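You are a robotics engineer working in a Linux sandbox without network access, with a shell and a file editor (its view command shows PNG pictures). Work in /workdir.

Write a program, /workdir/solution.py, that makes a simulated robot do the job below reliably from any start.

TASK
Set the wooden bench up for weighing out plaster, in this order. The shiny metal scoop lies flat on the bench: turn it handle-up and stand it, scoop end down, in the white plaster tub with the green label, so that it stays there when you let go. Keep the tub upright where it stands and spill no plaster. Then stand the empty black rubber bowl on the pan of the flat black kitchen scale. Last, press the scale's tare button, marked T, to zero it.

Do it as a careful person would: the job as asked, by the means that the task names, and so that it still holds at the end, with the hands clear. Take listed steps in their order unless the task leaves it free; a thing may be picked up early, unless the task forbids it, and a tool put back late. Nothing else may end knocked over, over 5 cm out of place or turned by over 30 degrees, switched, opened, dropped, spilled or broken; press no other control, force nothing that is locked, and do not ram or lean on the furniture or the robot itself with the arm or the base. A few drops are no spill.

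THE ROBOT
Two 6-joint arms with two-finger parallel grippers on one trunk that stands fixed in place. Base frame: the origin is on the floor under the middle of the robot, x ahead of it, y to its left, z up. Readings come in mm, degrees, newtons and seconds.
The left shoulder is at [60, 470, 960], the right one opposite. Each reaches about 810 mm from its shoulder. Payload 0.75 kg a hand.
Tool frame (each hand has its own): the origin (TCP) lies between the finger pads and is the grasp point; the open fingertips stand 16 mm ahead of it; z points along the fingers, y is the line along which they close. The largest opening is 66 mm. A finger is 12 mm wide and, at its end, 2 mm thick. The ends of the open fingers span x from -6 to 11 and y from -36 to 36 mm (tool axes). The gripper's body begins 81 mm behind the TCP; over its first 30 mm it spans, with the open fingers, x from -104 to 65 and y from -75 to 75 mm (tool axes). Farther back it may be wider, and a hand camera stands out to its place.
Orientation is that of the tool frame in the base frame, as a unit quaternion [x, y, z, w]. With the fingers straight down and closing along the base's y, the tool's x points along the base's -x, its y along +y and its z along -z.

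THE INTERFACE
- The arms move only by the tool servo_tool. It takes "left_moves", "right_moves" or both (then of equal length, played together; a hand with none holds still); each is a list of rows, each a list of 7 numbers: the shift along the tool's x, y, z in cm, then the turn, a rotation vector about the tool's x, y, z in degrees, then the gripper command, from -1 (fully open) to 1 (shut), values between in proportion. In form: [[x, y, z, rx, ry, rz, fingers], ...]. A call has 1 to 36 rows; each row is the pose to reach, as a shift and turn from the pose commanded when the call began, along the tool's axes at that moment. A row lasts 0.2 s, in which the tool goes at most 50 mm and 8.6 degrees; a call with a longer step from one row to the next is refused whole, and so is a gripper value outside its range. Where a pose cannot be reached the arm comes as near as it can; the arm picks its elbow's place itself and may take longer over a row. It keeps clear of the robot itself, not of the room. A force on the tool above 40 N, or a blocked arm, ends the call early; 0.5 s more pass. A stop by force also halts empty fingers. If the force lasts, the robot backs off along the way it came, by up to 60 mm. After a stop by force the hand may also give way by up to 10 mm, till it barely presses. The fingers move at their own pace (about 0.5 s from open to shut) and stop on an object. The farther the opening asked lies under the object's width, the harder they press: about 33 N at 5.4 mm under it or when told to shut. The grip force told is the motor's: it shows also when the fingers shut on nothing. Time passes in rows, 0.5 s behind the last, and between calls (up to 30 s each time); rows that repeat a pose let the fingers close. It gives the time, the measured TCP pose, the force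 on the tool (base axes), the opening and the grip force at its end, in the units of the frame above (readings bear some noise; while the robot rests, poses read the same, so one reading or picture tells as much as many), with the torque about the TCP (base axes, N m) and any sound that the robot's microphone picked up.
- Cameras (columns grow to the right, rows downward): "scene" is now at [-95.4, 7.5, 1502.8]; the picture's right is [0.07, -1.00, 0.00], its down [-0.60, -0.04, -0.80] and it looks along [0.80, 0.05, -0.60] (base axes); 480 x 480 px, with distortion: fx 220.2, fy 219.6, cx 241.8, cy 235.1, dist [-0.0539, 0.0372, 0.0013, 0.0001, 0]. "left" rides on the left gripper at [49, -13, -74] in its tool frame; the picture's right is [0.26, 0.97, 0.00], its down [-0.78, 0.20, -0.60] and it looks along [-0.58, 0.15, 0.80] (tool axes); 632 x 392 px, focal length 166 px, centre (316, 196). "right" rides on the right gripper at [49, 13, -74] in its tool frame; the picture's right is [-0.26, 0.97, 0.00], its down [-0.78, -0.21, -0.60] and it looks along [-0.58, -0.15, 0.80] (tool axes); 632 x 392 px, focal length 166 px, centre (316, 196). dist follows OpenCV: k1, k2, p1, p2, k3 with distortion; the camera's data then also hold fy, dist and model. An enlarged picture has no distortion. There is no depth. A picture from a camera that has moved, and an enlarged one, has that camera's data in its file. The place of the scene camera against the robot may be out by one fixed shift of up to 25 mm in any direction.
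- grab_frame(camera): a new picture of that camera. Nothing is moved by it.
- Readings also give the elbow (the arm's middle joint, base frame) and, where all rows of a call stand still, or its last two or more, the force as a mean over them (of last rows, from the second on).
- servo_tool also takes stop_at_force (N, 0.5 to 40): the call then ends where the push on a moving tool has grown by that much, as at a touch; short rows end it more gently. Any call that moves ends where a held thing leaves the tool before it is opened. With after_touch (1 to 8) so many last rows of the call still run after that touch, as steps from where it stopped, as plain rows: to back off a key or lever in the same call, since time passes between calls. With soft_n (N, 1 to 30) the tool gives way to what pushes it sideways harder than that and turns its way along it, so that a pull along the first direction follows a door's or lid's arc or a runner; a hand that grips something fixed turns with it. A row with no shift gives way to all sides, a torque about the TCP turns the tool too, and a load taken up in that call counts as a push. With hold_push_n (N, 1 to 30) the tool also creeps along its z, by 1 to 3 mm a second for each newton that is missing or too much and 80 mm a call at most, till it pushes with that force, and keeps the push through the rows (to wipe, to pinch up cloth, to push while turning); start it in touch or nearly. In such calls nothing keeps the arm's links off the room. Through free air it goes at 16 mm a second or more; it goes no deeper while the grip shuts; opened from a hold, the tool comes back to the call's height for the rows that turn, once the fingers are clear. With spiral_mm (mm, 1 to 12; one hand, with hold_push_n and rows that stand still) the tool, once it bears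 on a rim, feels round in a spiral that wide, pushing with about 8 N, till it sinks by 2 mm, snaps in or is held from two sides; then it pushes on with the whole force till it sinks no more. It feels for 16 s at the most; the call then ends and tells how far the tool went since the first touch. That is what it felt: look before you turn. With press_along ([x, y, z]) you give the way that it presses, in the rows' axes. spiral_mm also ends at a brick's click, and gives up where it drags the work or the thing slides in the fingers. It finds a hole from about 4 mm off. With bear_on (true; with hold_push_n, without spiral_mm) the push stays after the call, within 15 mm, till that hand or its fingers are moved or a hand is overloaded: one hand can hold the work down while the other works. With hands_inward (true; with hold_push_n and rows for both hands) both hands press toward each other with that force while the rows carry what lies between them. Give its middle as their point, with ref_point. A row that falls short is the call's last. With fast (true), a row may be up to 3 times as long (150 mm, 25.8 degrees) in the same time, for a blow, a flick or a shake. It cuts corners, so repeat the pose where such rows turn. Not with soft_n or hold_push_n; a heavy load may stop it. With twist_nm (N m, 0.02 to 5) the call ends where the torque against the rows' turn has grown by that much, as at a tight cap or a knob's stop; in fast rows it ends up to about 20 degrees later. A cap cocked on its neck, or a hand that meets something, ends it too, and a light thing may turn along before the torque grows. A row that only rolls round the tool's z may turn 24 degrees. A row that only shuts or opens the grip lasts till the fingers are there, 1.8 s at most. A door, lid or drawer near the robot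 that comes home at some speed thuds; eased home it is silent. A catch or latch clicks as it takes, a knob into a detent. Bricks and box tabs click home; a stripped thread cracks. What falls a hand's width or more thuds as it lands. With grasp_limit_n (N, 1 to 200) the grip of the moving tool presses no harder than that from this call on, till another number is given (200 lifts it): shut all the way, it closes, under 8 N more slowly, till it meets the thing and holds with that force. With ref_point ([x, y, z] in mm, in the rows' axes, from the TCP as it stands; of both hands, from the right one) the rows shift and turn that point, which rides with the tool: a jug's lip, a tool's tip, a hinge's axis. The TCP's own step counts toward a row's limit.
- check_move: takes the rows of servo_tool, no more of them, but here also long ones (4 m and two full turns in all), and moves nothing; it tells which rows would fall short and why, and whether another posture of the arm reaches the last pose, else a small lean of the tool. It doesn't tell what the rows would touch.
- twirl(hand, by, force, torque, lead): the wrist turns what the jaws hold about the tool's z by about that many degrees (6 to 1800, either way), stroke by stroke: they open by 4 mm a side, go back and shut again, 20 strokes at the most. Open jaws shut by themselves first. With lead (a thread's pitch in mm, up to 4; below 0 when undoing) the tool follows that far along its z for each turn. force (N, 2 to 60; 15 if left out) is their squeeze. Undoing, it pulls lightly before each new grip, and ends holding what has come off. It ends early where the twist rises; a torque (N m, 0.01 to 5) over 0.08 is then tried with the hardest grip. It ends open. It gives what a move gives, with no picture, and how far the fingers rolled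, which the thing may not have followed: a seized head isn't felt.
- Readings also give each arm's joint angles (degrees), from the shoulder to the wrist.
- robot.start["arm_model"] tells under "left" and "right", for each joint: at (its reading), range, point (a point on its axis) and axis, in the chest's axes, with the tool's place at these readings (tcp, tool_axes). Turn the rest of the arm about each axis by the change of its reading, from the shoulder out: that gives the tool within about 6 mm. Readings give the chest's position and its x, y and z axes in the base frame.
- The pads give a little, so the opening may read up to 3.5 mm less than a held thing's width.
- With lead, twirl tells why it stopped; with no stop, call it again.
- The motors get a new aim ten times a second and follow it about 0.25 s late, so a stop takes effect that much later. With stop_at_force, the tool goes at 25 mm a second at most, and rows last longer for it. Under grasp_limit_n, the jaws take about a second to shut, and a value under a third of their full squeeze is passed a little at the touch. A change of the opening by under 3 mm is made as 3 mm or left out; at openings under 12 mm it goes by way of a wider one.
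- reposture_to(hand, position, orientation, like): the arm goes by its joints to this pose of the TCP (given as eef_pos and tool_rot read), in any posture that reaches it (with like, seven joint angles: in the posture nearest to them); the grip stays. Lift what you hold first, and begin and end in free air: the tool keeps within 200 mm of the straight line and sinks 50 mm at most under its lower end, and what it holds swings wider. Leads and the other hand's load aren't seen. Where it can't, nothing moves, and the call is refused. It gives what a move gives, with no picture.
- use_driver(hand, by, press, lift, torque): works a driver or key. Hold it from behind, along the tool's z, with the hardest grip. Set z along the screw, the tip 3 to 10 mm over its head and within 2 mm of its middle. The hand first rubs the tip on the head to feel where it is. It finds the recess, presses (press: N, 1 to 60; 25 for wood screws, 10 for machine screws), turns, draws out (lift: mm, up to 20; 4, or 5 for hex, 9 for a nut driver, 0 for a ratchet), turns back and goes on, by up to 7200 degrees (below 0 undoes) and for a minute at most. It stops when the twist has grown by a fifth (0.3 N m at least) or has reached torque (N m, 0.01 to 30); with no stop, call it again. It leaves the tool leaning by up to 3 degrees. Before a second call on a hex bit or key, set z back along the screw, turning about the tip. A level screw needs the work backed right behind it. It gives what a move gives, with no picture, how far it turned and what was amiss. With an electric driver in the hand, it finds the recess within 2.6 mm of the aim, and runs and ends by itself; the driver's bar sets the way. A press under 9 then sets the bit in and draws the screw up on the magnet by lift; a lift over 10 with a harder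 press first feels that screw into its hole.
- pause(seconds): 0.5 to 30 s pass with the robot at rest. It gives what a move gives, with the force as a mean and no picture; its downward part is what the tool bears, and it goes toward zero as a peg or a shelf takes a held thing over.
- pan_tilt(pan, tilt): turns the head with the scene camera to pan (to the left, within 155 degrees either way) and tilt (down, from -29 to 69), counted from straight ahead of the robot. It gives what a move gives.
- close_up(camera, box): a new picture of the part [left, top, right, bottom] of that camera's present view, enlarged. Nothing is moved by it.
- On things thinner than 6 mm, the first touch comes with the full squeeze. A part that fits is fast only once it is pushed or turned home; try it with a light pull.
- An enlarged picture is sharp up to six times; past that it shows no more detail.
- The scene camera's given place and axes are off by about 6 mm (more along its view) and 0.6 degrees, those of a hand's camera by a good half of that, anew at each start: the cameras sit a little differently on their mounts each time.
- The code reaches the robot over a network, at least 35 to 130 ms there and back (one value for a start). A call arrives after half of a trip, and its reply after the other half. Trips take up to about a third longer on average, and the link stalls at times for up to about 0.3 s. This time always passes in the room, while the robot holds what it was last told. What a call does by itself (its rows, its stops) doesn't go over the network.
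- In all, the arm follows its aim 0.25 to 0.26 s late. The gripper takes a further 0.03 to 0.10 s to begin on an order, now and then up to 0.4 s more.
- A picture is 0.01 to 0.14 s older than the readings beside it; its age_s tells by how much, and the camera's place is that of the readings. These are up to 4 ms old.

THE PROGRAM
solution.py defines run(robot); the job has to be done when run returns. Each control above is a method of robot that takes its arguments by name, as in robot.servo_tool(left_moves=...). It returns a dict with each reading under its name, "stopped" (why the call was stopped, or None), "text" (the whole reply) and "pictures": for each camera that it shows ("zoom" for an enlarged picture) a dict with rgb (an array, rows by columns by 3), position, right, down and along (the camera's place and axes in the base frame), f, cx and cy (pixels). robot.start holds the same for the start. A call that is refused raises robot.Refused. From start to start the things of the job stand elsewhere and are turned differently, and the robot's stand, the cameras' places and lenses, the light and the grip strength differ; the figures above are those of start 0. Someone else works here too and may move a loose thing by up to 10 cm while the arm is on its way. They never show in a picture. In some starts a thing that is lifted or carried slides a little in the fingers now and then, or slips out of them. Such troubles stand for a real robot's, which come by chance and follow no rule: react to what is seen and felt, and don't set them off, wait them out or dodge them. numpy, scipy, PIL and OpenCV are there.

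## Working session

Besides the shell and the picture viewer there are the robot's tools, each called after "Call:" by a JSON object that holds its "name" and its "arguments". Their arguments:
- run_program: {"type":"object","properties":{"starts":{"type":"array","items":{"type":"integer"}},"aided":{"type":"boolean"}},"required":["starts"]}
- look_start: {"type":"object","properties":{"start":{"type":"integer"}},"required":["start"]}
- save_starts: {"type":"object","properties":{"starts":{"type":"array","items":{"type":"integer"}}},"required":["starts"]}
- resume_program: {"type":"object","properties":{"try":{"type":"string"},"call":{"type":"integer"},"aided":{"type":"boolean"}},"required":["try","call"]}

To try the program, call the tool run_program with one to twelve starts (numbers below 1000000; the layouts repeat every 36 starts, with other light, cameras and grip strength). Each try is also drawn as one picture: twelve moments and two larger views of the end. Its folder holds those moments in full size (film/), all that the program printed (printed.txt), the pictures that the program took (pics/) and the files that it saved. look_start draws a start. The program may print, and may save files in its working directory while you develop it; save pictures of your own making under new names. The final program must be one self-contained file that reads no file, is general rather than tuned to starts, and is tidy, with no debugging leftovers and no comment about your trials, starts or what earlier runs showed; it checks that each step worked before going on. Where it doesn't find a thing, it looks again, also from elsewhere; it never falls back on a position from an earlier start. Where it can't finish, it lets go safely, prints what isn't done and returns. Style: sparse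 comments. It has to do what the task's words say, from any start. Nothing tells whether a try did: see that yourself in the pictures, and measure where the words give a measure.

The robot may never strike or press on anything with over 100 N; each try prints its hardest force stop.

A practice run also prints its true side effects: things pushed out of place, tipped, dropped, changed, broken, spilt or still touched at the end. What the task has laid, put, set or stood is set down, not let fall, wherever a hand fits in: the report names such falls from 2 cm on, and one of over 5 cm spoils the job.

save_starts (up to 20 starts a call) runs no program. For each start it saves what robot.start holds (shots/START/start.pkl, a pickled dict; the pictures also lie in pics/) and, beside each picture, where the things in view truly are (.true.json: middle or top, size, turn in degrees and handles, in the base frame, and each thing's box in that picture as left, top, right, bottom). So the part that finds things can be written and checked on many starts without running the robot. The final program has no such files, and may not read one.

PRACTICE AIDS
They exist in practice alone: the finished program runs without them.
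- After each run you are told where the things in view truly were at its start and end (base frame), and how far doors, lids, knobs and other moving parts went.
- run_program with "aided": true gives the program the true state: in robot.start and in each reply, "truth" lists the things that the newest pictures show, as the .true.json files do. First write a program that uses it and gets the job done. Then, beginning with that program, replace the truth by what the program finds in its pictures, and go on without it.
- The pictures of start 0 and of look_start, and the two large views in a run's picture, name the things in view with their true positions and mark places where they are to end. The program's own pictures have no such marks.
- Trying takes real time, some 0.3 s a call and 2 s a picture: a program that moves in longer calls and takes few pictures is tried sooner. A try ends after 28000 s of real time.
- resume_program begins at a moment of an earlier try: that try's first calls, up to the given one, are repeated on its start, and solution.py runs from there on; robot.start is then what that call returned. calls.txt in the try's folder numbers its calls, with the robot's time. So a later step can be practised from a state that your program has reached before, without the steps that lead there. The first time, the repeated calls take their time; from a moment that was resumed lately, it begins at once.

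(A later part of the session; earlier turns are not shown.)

Call:
{"name": "run_program", "arguments": {"starts": [18031,18013,18000,18028,18002,18005,18008,18011,18017,18020,18024,18033]}}

```text
start 18031: the program ran to its end; ended at 303 s after 162 calls; force stops 0; side effects: none; picture: runs/045_start18031/film.png
truly, at the start (base frame, mm): flour scoop middle [654.0, 398.0, 901.0], turned -78.0 degrees; plaster tub middle [731.0, 159.0, 930.0], turned 0.0 degrees; rubber bowl middle [652.0, -46.0, 910.0], turned -9.0 degrees; kitchen scale pan top [628.0, -230.0, 898.0], turned -90.0 degrees
truly, at the end (base frame, mm): flour scoop middle [709.0, 179.0, 984.0], turned 144.0 degrees; plaster tub middle [730.0, 159.0, 930.0], turned -1.0 degrees; rubber bowl middle [631.0, -223.0, 928.0], turned -48.0 degrees; kitchen scale pan top [628.0, -230.0, 898.0], turned -90.0 degrees; kitchen scale tare button middle [524.0, -285.0, 899.0], slid to -0.0 (shut 0.0, open 2.0)
truly, parts that move: kitchen scale tare button slides from 0 (shut) to 2 (open) mm: -0 at the start, -0 to 2 on the way, -0 at the end; laser measure key slides from 0 (shut) to 4 (open) mm: -0 at the start, -0 to -0 on the way, -0 at the end; cordless driver chuck turns from 0 (shut) to 360 (open) degrees: -0 at the start, -0 to -0 on the way, -0 at the end; third hinge screw slides from 0 (shut) to 10 (open) mm: 0 at the start, 0 to 0 on the way, 0 at the end; fourth hinge screw slides from 0 (shut) to 10 (open) mm: 0 at the start, 0 to 0 on the way, 0 at the end; second hinge screw slides from 0 (shut) to 10 (open) mm: 0 at the start, 0 to 0 on the way, 0 at the end; first hinge screw slides from 0 (shut) to 10 (open) mm: 0 at the start, 0 to 0 on the way, 0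 at the end; cordless driver trigger slides from 0 (shut) to 8 (open) mm: -0 at the start, -0 to -0 on the way, -0 at the end
Trouble: the left hand has lost its hold.
Done.

start 18013: the program ran to its end; ended at 204 s after 124 calls; force stops 0; side effects: none; picture: runs/045_start18013/film.png
truly, at the start (base frame, mm): flour scoop middle [529.0, 417.0, 901.0], turned -136.0 degrees; plaster tub middle [690.0, 111.0, 930.0], turned 119.0 degrees; rubber bowl middle [512.0, 45.0, 910.0], turned -169.0 degrees; kitchen scale pan top [578.0, -180.0, 898.0], turned -90.0 degrees; kitchen scale tare button middle [474.0, -235.0, 899.0], slid to -0.0 (shut 0.0, open 2.0); kitchen scale middle [560.0, -180.0, 889.0], turned -90.0 degrees
truly, at the end (base frame, mm): flour scoop middle [667.0, 131.0, 982.0], turned 140.0 degrees; plaster tub middle [689.0, 112.0, 930.0], turned 119.0 degrees; rubber bowl middle [570.0, -183.0, 928.0], turned 139.0 degrees; kitchen scale tare button middle [474.0, -235.0, 899.0], slid to -0.0 (shut 0.0, open 2.0)
truly, parts that move: kitchen scale tare button slides from 0 (shut) to 2 (open) mm: -0 at the start, -0 to 2 on the way, -0 at the end; laser measure key slides from 0 (shut) to 4 (open) mm: -0 at the start, -0 to -0 on the way, -0 at the end; cordless driver chuck turns from 0 (shut) to 360 (open) degrees: -0 at the start, -0 to -0 on the way, -0 at the end; cordless driver trigger slides from 0 (shut) to 8 (open) mm: -0 at the start, -0 to -0 on the way, -0 at the end; cordless driver direction switch turns from 0 (shut) to 90 (open) degrees: 0 at the start, 0 to 0 on the way, 0 at the end
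Done.

start 18000: the program ran to its end; ended at 189 s after 113 calls; force stops 0; side effects: none; picture: runs/045_start18000/film.png
truly, at the start (base frame, mm): flour scoop middle [579.0, 360.0, 901.0], turned -84.0 degrees; plaster tub middle [688.0, 108.0, 930.0], turned 95.0 degrees; rubber bowl middle [569.0, -101.0, 910.0], turned 83.0 degrees; kitchen scale pan top [578.0, -280.0, 898.0], turned -90.0 degrees; kitchen scale middle [560.0, -280.0, 889.0], turned -90.0 degrees
truly, at the end (base frame, mm): flour scoop middle [676.0, 136.0, 985.0], turned 121.0 degrees; plaster tub middle [688.0, 108.0, 930.0], turned 95.0 degrees; rubber bowl middle [577.0, -280.0, 928.0], turned 86.0 degrees; kitchen scale tare button middle [474.0, -335.0, 899.0], slid to -0.0 (shut 0.0, open 2.0)
truly, parts that move: kitchen scale tare button slides from 0 (shut) to 2 (open) mm: -0 at the start, -0 to 2 on the way, -0 at the end; laser measure key slides from 0 (shut) to 4 (open) mm: -0 at the start, -0 to -0 on the way, -0 at the end; cordless driver chuck turns from 0 (shut) to 360 (open) degrees: -0 at the start, -0 to -0 on the way, -0 at the end; cordless driver trigger slides from 0 (shut) to 8 (open) mm: -0 at the start, -0 to -0 on the way, -0 at the end; cordless driver direction switch turns from 0 (shut) to 90 (open) degrees: 0 at the start, 0 to 0 on the way, 0 at the end; third hinge screw slides from 0 (shut) to 10 (open) mm: 0 at the start, 0 to 0 on the way, 0 at the end; second hinge screw slides from 0 (shut) to 10 (open) mm: 0 at the start, 0 to 0 on the way, 0 at the end; fourth hinge screw slides from 0 (shut) to 10 (open) mm: 0 at the start, 0 to 0 on the way, 0 at the end
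Done.

start 18028: the program ran to its end; ended at 290 s after 157 calls; force stops 0; side effects: none; picture: runs/045_start18028/film.png
truly, at the start (base frame, mm): flour scoop middle [596.0, 329.0, 901.0], turned 28.0 degrees; plaster tub middle [684.0, 104.0, 930.0], turned 104.0 degrees; rubber bowl middle [496.0, 93.0, 910.0], turned -87.0 degrees; kitchen scale pan top [578.0, -180.0, 898.0], turned -90.0 degrees; kitchen scale tare button middle [474.0, -235.0, 899.0], slid to -0.0 (shut 0.0, open 2.0); kitchen scale middle [560.0, -180.0, 889.0], turned -90.0 degrees
truly, at the end (base frame, mm): flour scoop middle [656.0, 112.0, 983.0], turned 156.0 degrees; plaster tub middle [684.0, 104.0, 930.0], turned 104.0 degrees; rubber bowl middle [588.0, -196.0, 928.0], turned -104.0 degrees; kitchen scale tare button middle [474.0, -235.0, 899.0], slid to -0.0 (shut 0.0, open 2.0)
truly, parts that move: kitchen scale tare button slides from 0 (shut) to 2 (open) mm: -0 at the start, -0 to 2 on the way, -0 at the end; laser measure key slides from 0 (shut) to 4 (open) mm: -0 at the start, -0 to -0 on the way, -0 at the end; cordless driver chuck turns from 0 (shut) to 360 (open) degrees: -0 at the start, -0 to -0 on the way, -0 at the end; cordless driver trigger slides from 0 (shut) to 8 (open) mm: -0 at the start, -0 to -0 on the way, -0 at the end; cordless driver direction switch turns from 0 (shut) to 90 (open) degrees: 0 at the start, 0 to 0 on the way, 0 at the end; fourth hinge screw slides from 0 (shut) to 10 (open) mm: 0 at the start, 0 to 0 on the way, 0 at the end; third hinge screw slides from 0 (shut) to 10 (open) mm: 0 at the start, 0 to 0 on the way, 0 at the end
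Trouble: the bowl has moved.
Done.

start 18002: the program ran to its end; ended at 198 s after 121 calls; force stops 0; side effects: none; picture: runs/045_start18002/film.png
truly, at the start (base frame, mm): flour scoop middle [676.0, 365.0, 901.0], turned 113.0 degrees; plaster tub middle [692.0, 133.0, 930.0], turned 177.0 degrees; rubber bowl middle [615.0, -67.0, 910.0], turned 94.0 degrees; kitchen scale pan top [628.0, -230.0, 898.0], turned -90.0 degrees
truly, at the end (base frame, mm): flour scoop middle [663.0, 140.0, 981.0], turned 173.0 degrees; plaster tub middle [691.0, 133.0, 930.0], turned 176.0 degrees; rubber bowl middle [633.0, -241.0, 928.0], turned 44.0 degrees; kitchen scale tare button middle [524.0, -285.0, 899.0], slid to -0.0 (shut 0.0, open 2.0)
truly, parts that move: kitchen scale tare button slides from 0 (shut) to 2 (open) mm: -0 at the start, -0 to 2 on the way, -0 at the end; laser measure key slides from 0 (shut) to 4 (open) mm: -0 at the start, -0 to -0 on the way, -0 at the end; cordless driver chuck turns from 0 (shut) to 360 (open) degrees: -0 at the start, -0 to -0 on the way, -0 at the end; cordless driver trigger slides from 0 (shut) to 8 (open) mm: -0 at the start, -0 to -0 on the way, -0 at the end; cordless driver direction switch turns from 0 (shut) to 90 (open) degrees: 0 at the start, 0 to 0 on the way, 0 at the end; third hinge screw slides from 0 (shut) to 10 (open) mm: 0 at the start, 0 to 0 on the way, 0 at the end; second hinge screw slides from 0 (shut) to 10 (open) mm: 0 at the start, 0 to 0 on the way, 0 at the end; first hinge screw slides from 0 (shut) to 10 (open) mm: 0 at the start, 0 to 0 on the way, 0 at the end
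Done.

start 18005: the program ran to its end; ended at 253 s after 146 calls; force stops 0; side effects: none; picture: runs/045_start18005/film.png
truly, at the start (base frame, mm): flour scoop middle [721.0, 327.0, 901.0], turned -83.0 degrees; plaster tub middle [593.0, 70.0, 930.0], turned 14.0 degrees; rubber bowl middle [635.0, -104.0, 910.0], turned -172.0 degrees; kitchen scale pan top [628.0, -280.0, 898.0], turned -90.0 degrees
truly, at the end (base frame, mm): flour scoop middle [571.0, 87.0, 981.0], turned 141.0 degrees; plaster tub middle [593.0, 70.0, 930.0], turned 14.0 degrees; rubber bowl middle [615.0, -278.0, 928.0], turned -141.0 degrees; kitchen scale tare button middle [524.0, -335.0, 899.0], slid to -0.0 (shut 0.0, open 2.0)
truly, parts that move: kitchen scale tare button slides from 0 (shut) to 2 (open) mm: -0 at the start, -0 to 2 on the way, -0 at the end; laser measure key slides from 0 (shut) to 4 (open) mm: -0 at the start, -0 to -0 on the way, -0 at the end; cordless driver chuck turns from 0 (shut) to 360 (open) degrees: -0 at the start, -0 to -0 on the way, -0 at the end; cordless driver trigger slides from 0 (shut) to 8 (open) mm: -0 at the start, -0 to -0 on the way, -0 at the end; fourth hinge screw slides from 0 (shut) to 10 (open) mm: 0 at the start, 0 to 0 on the way, 0 at the end; third hinge screw slides from 0 (shut) to 10 (open) mm: 0 at the start, 0 to 0 on the way, 0 at the end; cordless driver direction switch turns from 0 (shut) to 90 (open) degrees: 0 at the start, 0 to 0 on the way, 0 at the end; second hinge screw slides from 0 (shut) to 10 (open) mm: 0 at the start, 0 to 0 on the way, 0 at the end
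Done.

start 18008: the program ran to its end; ended at 380 s after 204 calls; force stops 0; side effects: none; picture: runs/045_start18008/film.png
truly, at the start (base frame, mm): flour scoop middle [608.0, 368.0, 901.0], turned -130.0 degrees; plaster tub middle [553.0, 126.0, 930.0], turned 101.0 degrees; rubber bowl middle [597.0, -54.0, 910.0], turned -65.0 degrees; kitchen scale pan top [635.0, -230.0, 898.0], turned -90.0 degrees
truly, at the end (base frame, mm): flour scoop middle [548.0, 156.0, 982.0], turned 97.0 degrees; plaster tub middle [552.0, 128.0, 930.0], turned 103.0 degrees; rubber bowl middle [651.0, -226.0, 928.0], turned -104.0 degrees; kitchen scale pan top [635.0, -230.0, 898.0], turned -90.0 degrees; kitchen scale tare button middle [531.0, -285.0, 899.0], slid to -0.0 (shut 0.0, open 2.0)
truly, parts that move: kitchen scale tare button slides from 0 (shut) to 2 (open) mm: -0 at the start, -0 to 2 on the way, -0 at the end; laser measure key slides from 0 (shut) to 4 (open) mm: -0 at the start, -0 to -0 on the way, -0 at the end; cordless driver chuck turns from 0 (shut) to 360 (open) degrees: -0 at the start, -0 to -0 on the way, -0 at the end; cordless driver trigger slides from 0 (shut) to 8 (open) mm: -0 at the start, -0 to -0 on the way, -0 at the end; cordless driver direction switch turns from 0 (shut) to 90 (open) degrees: 0 at the start, 0 to 0 on the way, 0 at the end
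Trouble: the left hand has lost its hold.
Trouble: the left hand has lost its hold.
Trouble: the scoop does not stand in the tub.
Trouble: the left hand has lost its hold.
Done.

start 18011: the program ran to its end; ended at 278 s after 154 calls; force stops 0; side effects: none; picture: runs/045_start18011/film.png
truly, at the start (base frame, mm): flour scoop middle [586.0, 259.0, 901.0], turned 52.0 degrees; plaster tub middle [675.0, 65.0, 930.0], turned 103.0 degrees; rubber bowl middle [712.0, -102.0, 910.0], turned 26.0 degrees; kitchen scale pan top [628.0, -280.0, 898.0], turned -90.0 degrees; kitchen scale middle [610.0, -280.0, 889.0], turned -90.0 degrees
truly, at the end (base frame, mm): flour scoop middle [652.0, 83.0, 979.0], turned 150.0 degrees; plaster tub middle [675.0, 66.0, 930.0], turned 102.0 degrees; rubber bowl middle [619.0, -275.0, 928.0], turned -22.0 degrees; kitchen scale pan top [628.0, -280.0, 898.0], turned -90.0 degrees; kitchen scale tare button middle [524.0, -335.0, 899.0], slid to -0.0 (shut 0.0, open 2.0)
truly, parts that move: kitchen scale tare button slides from 0 (shut) to 2 (open) mm: -0 at the start, -0 to 2 on the way, -0 at the end; laser measure key slides from 0 (shut) to 4 (open) mm: -0 at the start, -0 to -0 on the way, -0 at the end; cordless driver chuck turns from 0 (shut) to 360 (open) degrees: -0 at the start, -0 to -0 on the way, -0 at the end; cordless driver trigger slides from 0 (shut) to 8 (open) mm: -0 at the start, -0 to -0 on the way, -0 at the end; cordless driver direction switch turns from 0 (shut) to 90 (open) degrees: 0 at the start, 0 to 0 on the way, 0 at the end
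Trouble: the scoop has moved and needs another grip.
Trouble: the scoop has moved and needs another grip.
Done.

start 18017: the program ran to its end; ended at 223 s after 126 calls; force stops 0; side effects: none; picture: runs/045_start18017/film.png
truly, at the start (base frame, mm): flour scoop middle [627.0, 382.0, 901.0], turned -120.0 degrees; plaster tub middle [571.0, 145.0, 930.0], turned 51.0 degrees; rubber bowl middle [503.0, -31.0, 910.0], turned 84.0 degrees; kitchen scale pan top [578.0, -230.0, 898.0], turned -90.0 degrees; kitchen scale tare button middle [474.0, -285.0, 899.0], slid to -0.0 (shut 0.0, open 2.0); kitchen scale middle [560.0, -230.0, 889.0], turned -90.0 degrees
truly, at the end (base frame, mm): flour scoop middle [550.0, 166.0, 985.0], turned 147.0 degrees; plaster tub middle [571.0, 145.0, 930.0], turned 51.0 degrees; rubber bowl middle [578.0, -216.0, 928.0], turned 105.0 degrees; kitchen scale tare button middle [474.0, -285.0, 899.0], slid to -0.0 (shut 0.0, open 2.0)
truly, parts that move: kitchen scale tare button slides from 0 (shut) to 2 (open) mm: -0 at the start, -0 to 2 on the way, -0 at the end; laser measure key slides from 0 (shut) to 4 (open) mm: -0 at the start, -0 to -0 on the way, -0 at the end; cordless driver chuck turns from 0 (shut) to 360 (open) degrees: -0 at the start, -0 to -0 on the way, -0 at the end; cordless driver trigger slides from 0 (shut) to 8 (open) mm: -0 at the start, -0 to -0 on the way, -0 at the end; cordless driver direction switch turns from 0 (shut) to 90 (open) degrees: 0 at the start, 0 to 0 on the way, 0 at the end; fourth hinge screw slides from 0 (shut) to 10 (open) mm: 0 at the start, 0 to 0 on the way, 0 at the end; third hinge screw slides from 0 (shut) to 10 (open) mm: 0 at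 the start, 0 to 0 on the way, 0 at the end
Trouble: the bowl has moved.
Done.

start 18020: the program ran to its end; ended at 252 s after 136 calls; force stops 0; side effects: none; picture: runs/045_start18020/film.png
truly, at the start (base frame, mm): flour scoop middle [548.0, 220.0, 901.0], turned 89.0 degrees; plaster tub middle [710.0, 185.0, 930.0], turned -53.0 degrees; rubber bowl middle [599.0, 16.0, 910.0], turned -77.0 degrees; kitchen scale pan top [628.0, -180.0, 898.0], turned -90.0 degrees; kitchen scale middle [610.0, -180.0, 889.0], turned -90.0 degrees
truly, at the end (base frame, mm): flour scoop middle [683.0, 190.0, 977.0], turned 163.0 degrees; plaster tub middle [710.0, 185.0, 930.0], turned -53.0 degrees; rubber bowl middle [623.0, -177.0, 928.0], turned -120.0 degrees; kitchen scale tare button middle [524.0, -235.0, 899.0], slid to -0.0 (shut 0.0, open 2.0)
truly, parts that move: kitchen scale tare button slides from 0 (shut) to 2 (open) mm: -0 at the start, -0 to 2 on the way, -0 at the end; cordless driver chuck turns from 0 (shut) to 360 (open) degrees: -0 at the start, -0 to -0 on the way, -0 at the end; cordless driver trigger slides from 0 (shut) to 8 (open) mm: -0 at the start, -0 to -0 on the way, -0 at the end; cordless driver direction switch turns from 0 (shut) to 90 (open) degrees: 0 at the start, 0 to 0 on the way, 0 at the end; laser measure key slides from 0 (shut) to 4 (open) mm: -0 at the start, -0 to -0 on the way, -0 at the end
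Trouble: the scoop has moved.
Done.

start 18024: the program ran to its end; ended at 181 s after 107 calls; force stops 0; side effects: none; picture: runs/045_start18024/film.png
truly, at the start (base frame, mm): flour scoop middle [595.0, 194.0, 901.0], turned -151.0 degrees; plaster tub middle [579.0, 8.0, 930.0], turned -87.0 degrees; rubber bowl middle [613.0, -210.0, 910.0], turned 0.0 degrees; kitchen scale pan top [578.0, -380.0, 898.0], turned -90.0 degrees; kitchen scale tare button middle [474.0, -435.0, 899.0], slid to -0.0 (shut 0.0, open 2.0); kitchen scale middle [560.0, -380.0, 889.0], turned -90.0 degrees
truly, at the end (base frame, mm): flour scoop middle [565.0, 34.0, 985.0], turned 112.0 degrees; plaster tub middle [579.0, 8.0, 930.0], turned -87.0 degrees; rubber bowl middle [577.0, -382.0, 928.0], turned -10.0 degrees; kitchen scale tare button middle [474.0, -435.0, 899.0], slid to -0.0 (shut 0.0, open 2.0)
truly, parts that move: kitchen scale tare button slides from 0 (shut) to 2 (open) mm: -0 at the start, -0 to 2 on the way, -0 at the end; laser measure key slides from 0 (shut) to 4 (open) mm: -0 at the start, -0 to -0 on the way, -0 at the end; cordless driver chuck turns from 0 (shut) to 360 (open) degrees: -0 at the start, -0 to -0 on the way, -0 at the end; cordless driver trigger slides from 0 (shut) to 8 (open) mm: -0 at the start, -0 to -0 on the way, -0 at the end; cordless driver direction switch turns from 0 (shut) to 90 (open) degrees: 0 at the start, 0 to 0 on the way, 0 at the end
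Done.

start 18033: the program ran to its end; ended at 196 s after 113 calls; force stops 0; side effects: none; picture: runs/045_start18033/film.png
truly, at the start (base frame, mm): flour scoop middle [668.0, 281.0, 901.0], turned 130.0 degrees; plaster tub middle [626.0, 71.0, 930.0], turned 68.0 degrees; rubber bowl middle [672.0, -111.0, 910.0], turned 80.0 degrees; kitchen scale pan top [628.0, -280.0, 898.0], turned -90.0 degrees; kitchen scale middle [610.0, -280.0, 889.0], turned -90.0 degrees
truly, at the end (base frame, mm): flour scoop middle [608.0, 94.0, 983.0], turned 121.0 degrees; plaster tub middle [626.0, 71.0, 930.0], turned 68.0 degrees; rubber bowl middle [635.0, -279.0, 928.0], turned 41.0 degrees; kitchen scale pan top [628.0, -280.0, 898.0], turned -90.0 degrees; kitchen scale tare button middle [524.0, -335.0, 899.0], slid to -0.0 (shut 0.0, open 2.0)
truly, parts that move: kitchen scale tare button slides from 0 (shut) to 2 (open) mm: -0 at the start, -0 to 2 on the way, -0 at the end; cordless driver chuck turns from 0 (shut) to 360 (open) degrees: -0 at the start, -0 to -0 on the way, -0 at the end; cordless driver trigger slides from 0 (shut) to 8 (open) mm: -0 at the start, -0 to -0 on the way, -0 at the end; cordless driver direction switch turns from 0 (shut) to 90 (open) degrees: 0 at the start, 0 to 0 on the way, 0 at the end; laser measure key slides from 0 (shut) to 4 (open) mm: -0 at the start, -0 to -0 on the way, -0 at the end
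Done.
```

```bash
cd /workdir && md5sum solution.py runs/045_start18031/solution.py && python3 - <<'E'
import glob,os
from PIL import Image, ImageDraw
ds=sorted(glob.glob('runs/045_start*'))
W=Image.new('RGB',(6*220,4*220))
for i,d in enumerate(ds):
    z=[f for f in sorted(glob.glob(d+'/pics/*.png')) if 'zoom' in f][-5:]
    for j,f in enumerate([z[2],z[4]]):
        im=Image.open(f).convert('RGB'); im.thumbnail((218,218))
        x=((i%3)*2+j)*220;y=(i//3)*220
        W.paste(im,(x,y)); ImageDraw.Draw(W).text((x+2,y+2),d[-5:],fill=(255,255,0))
W.save('/tmp/end4.png')
E
```

```text
8f3cf8c43a7c451c399199eda10b23e0  solution.py
8f3cf8c43a7c451c399199eda10b23e0  runs/045_start18031/solution.py
```

View /tmp/end4.png

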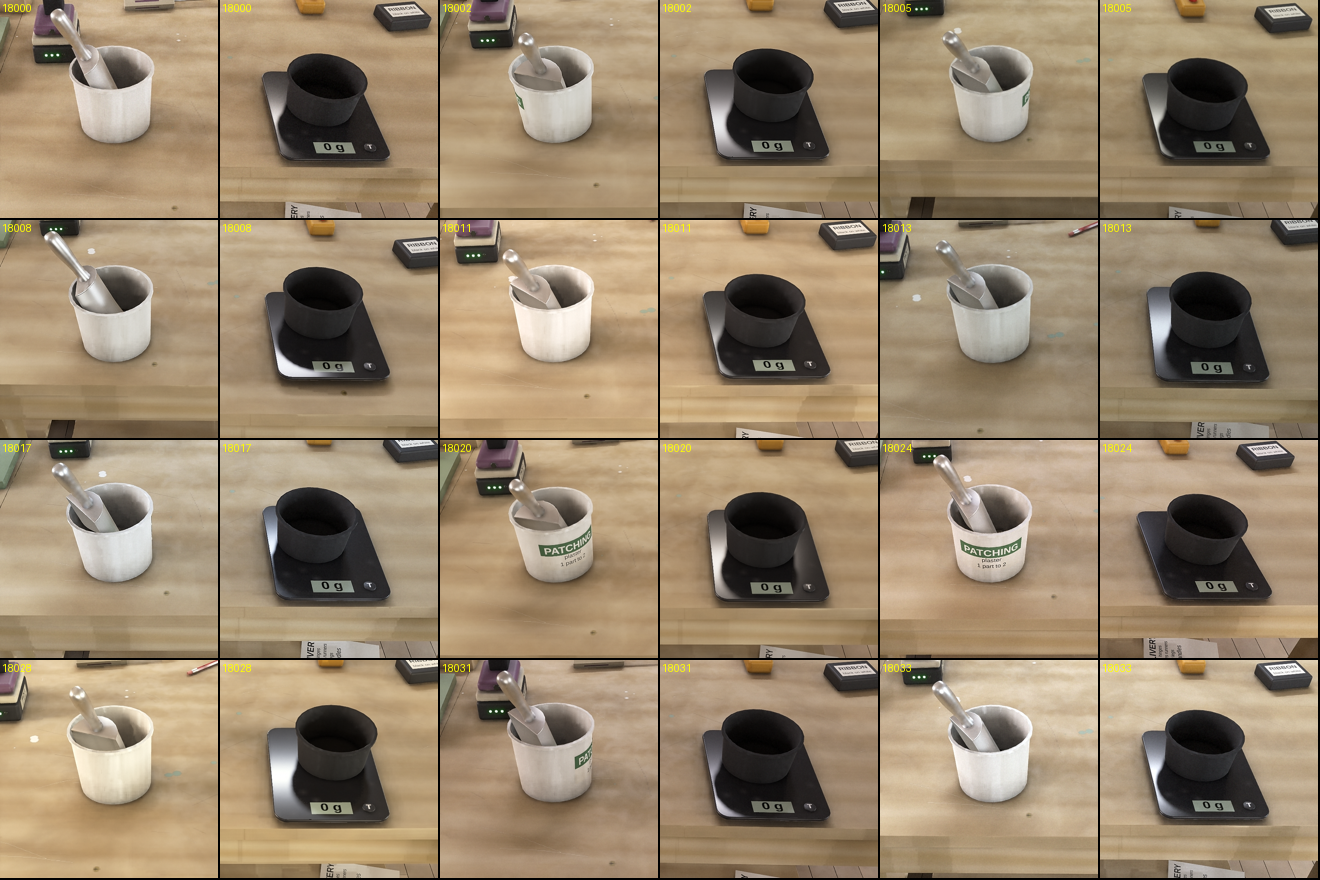

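```bash
cd /workdir && md5sum solution.py dev/final_v3.py && python3 -m py_compile solution.py && wc -l solution.py && grep -nE "open\(|truth|pickle|imwrite|\.save\(|np\.load|spy" solution.py | head
```

```text
8f3cf8c43a7c451c399199eda10b23e0  solution.py
8f3cf8c43a7c451c399199eda10b23e0  dev/final_v3.py
1266 solution.py
```

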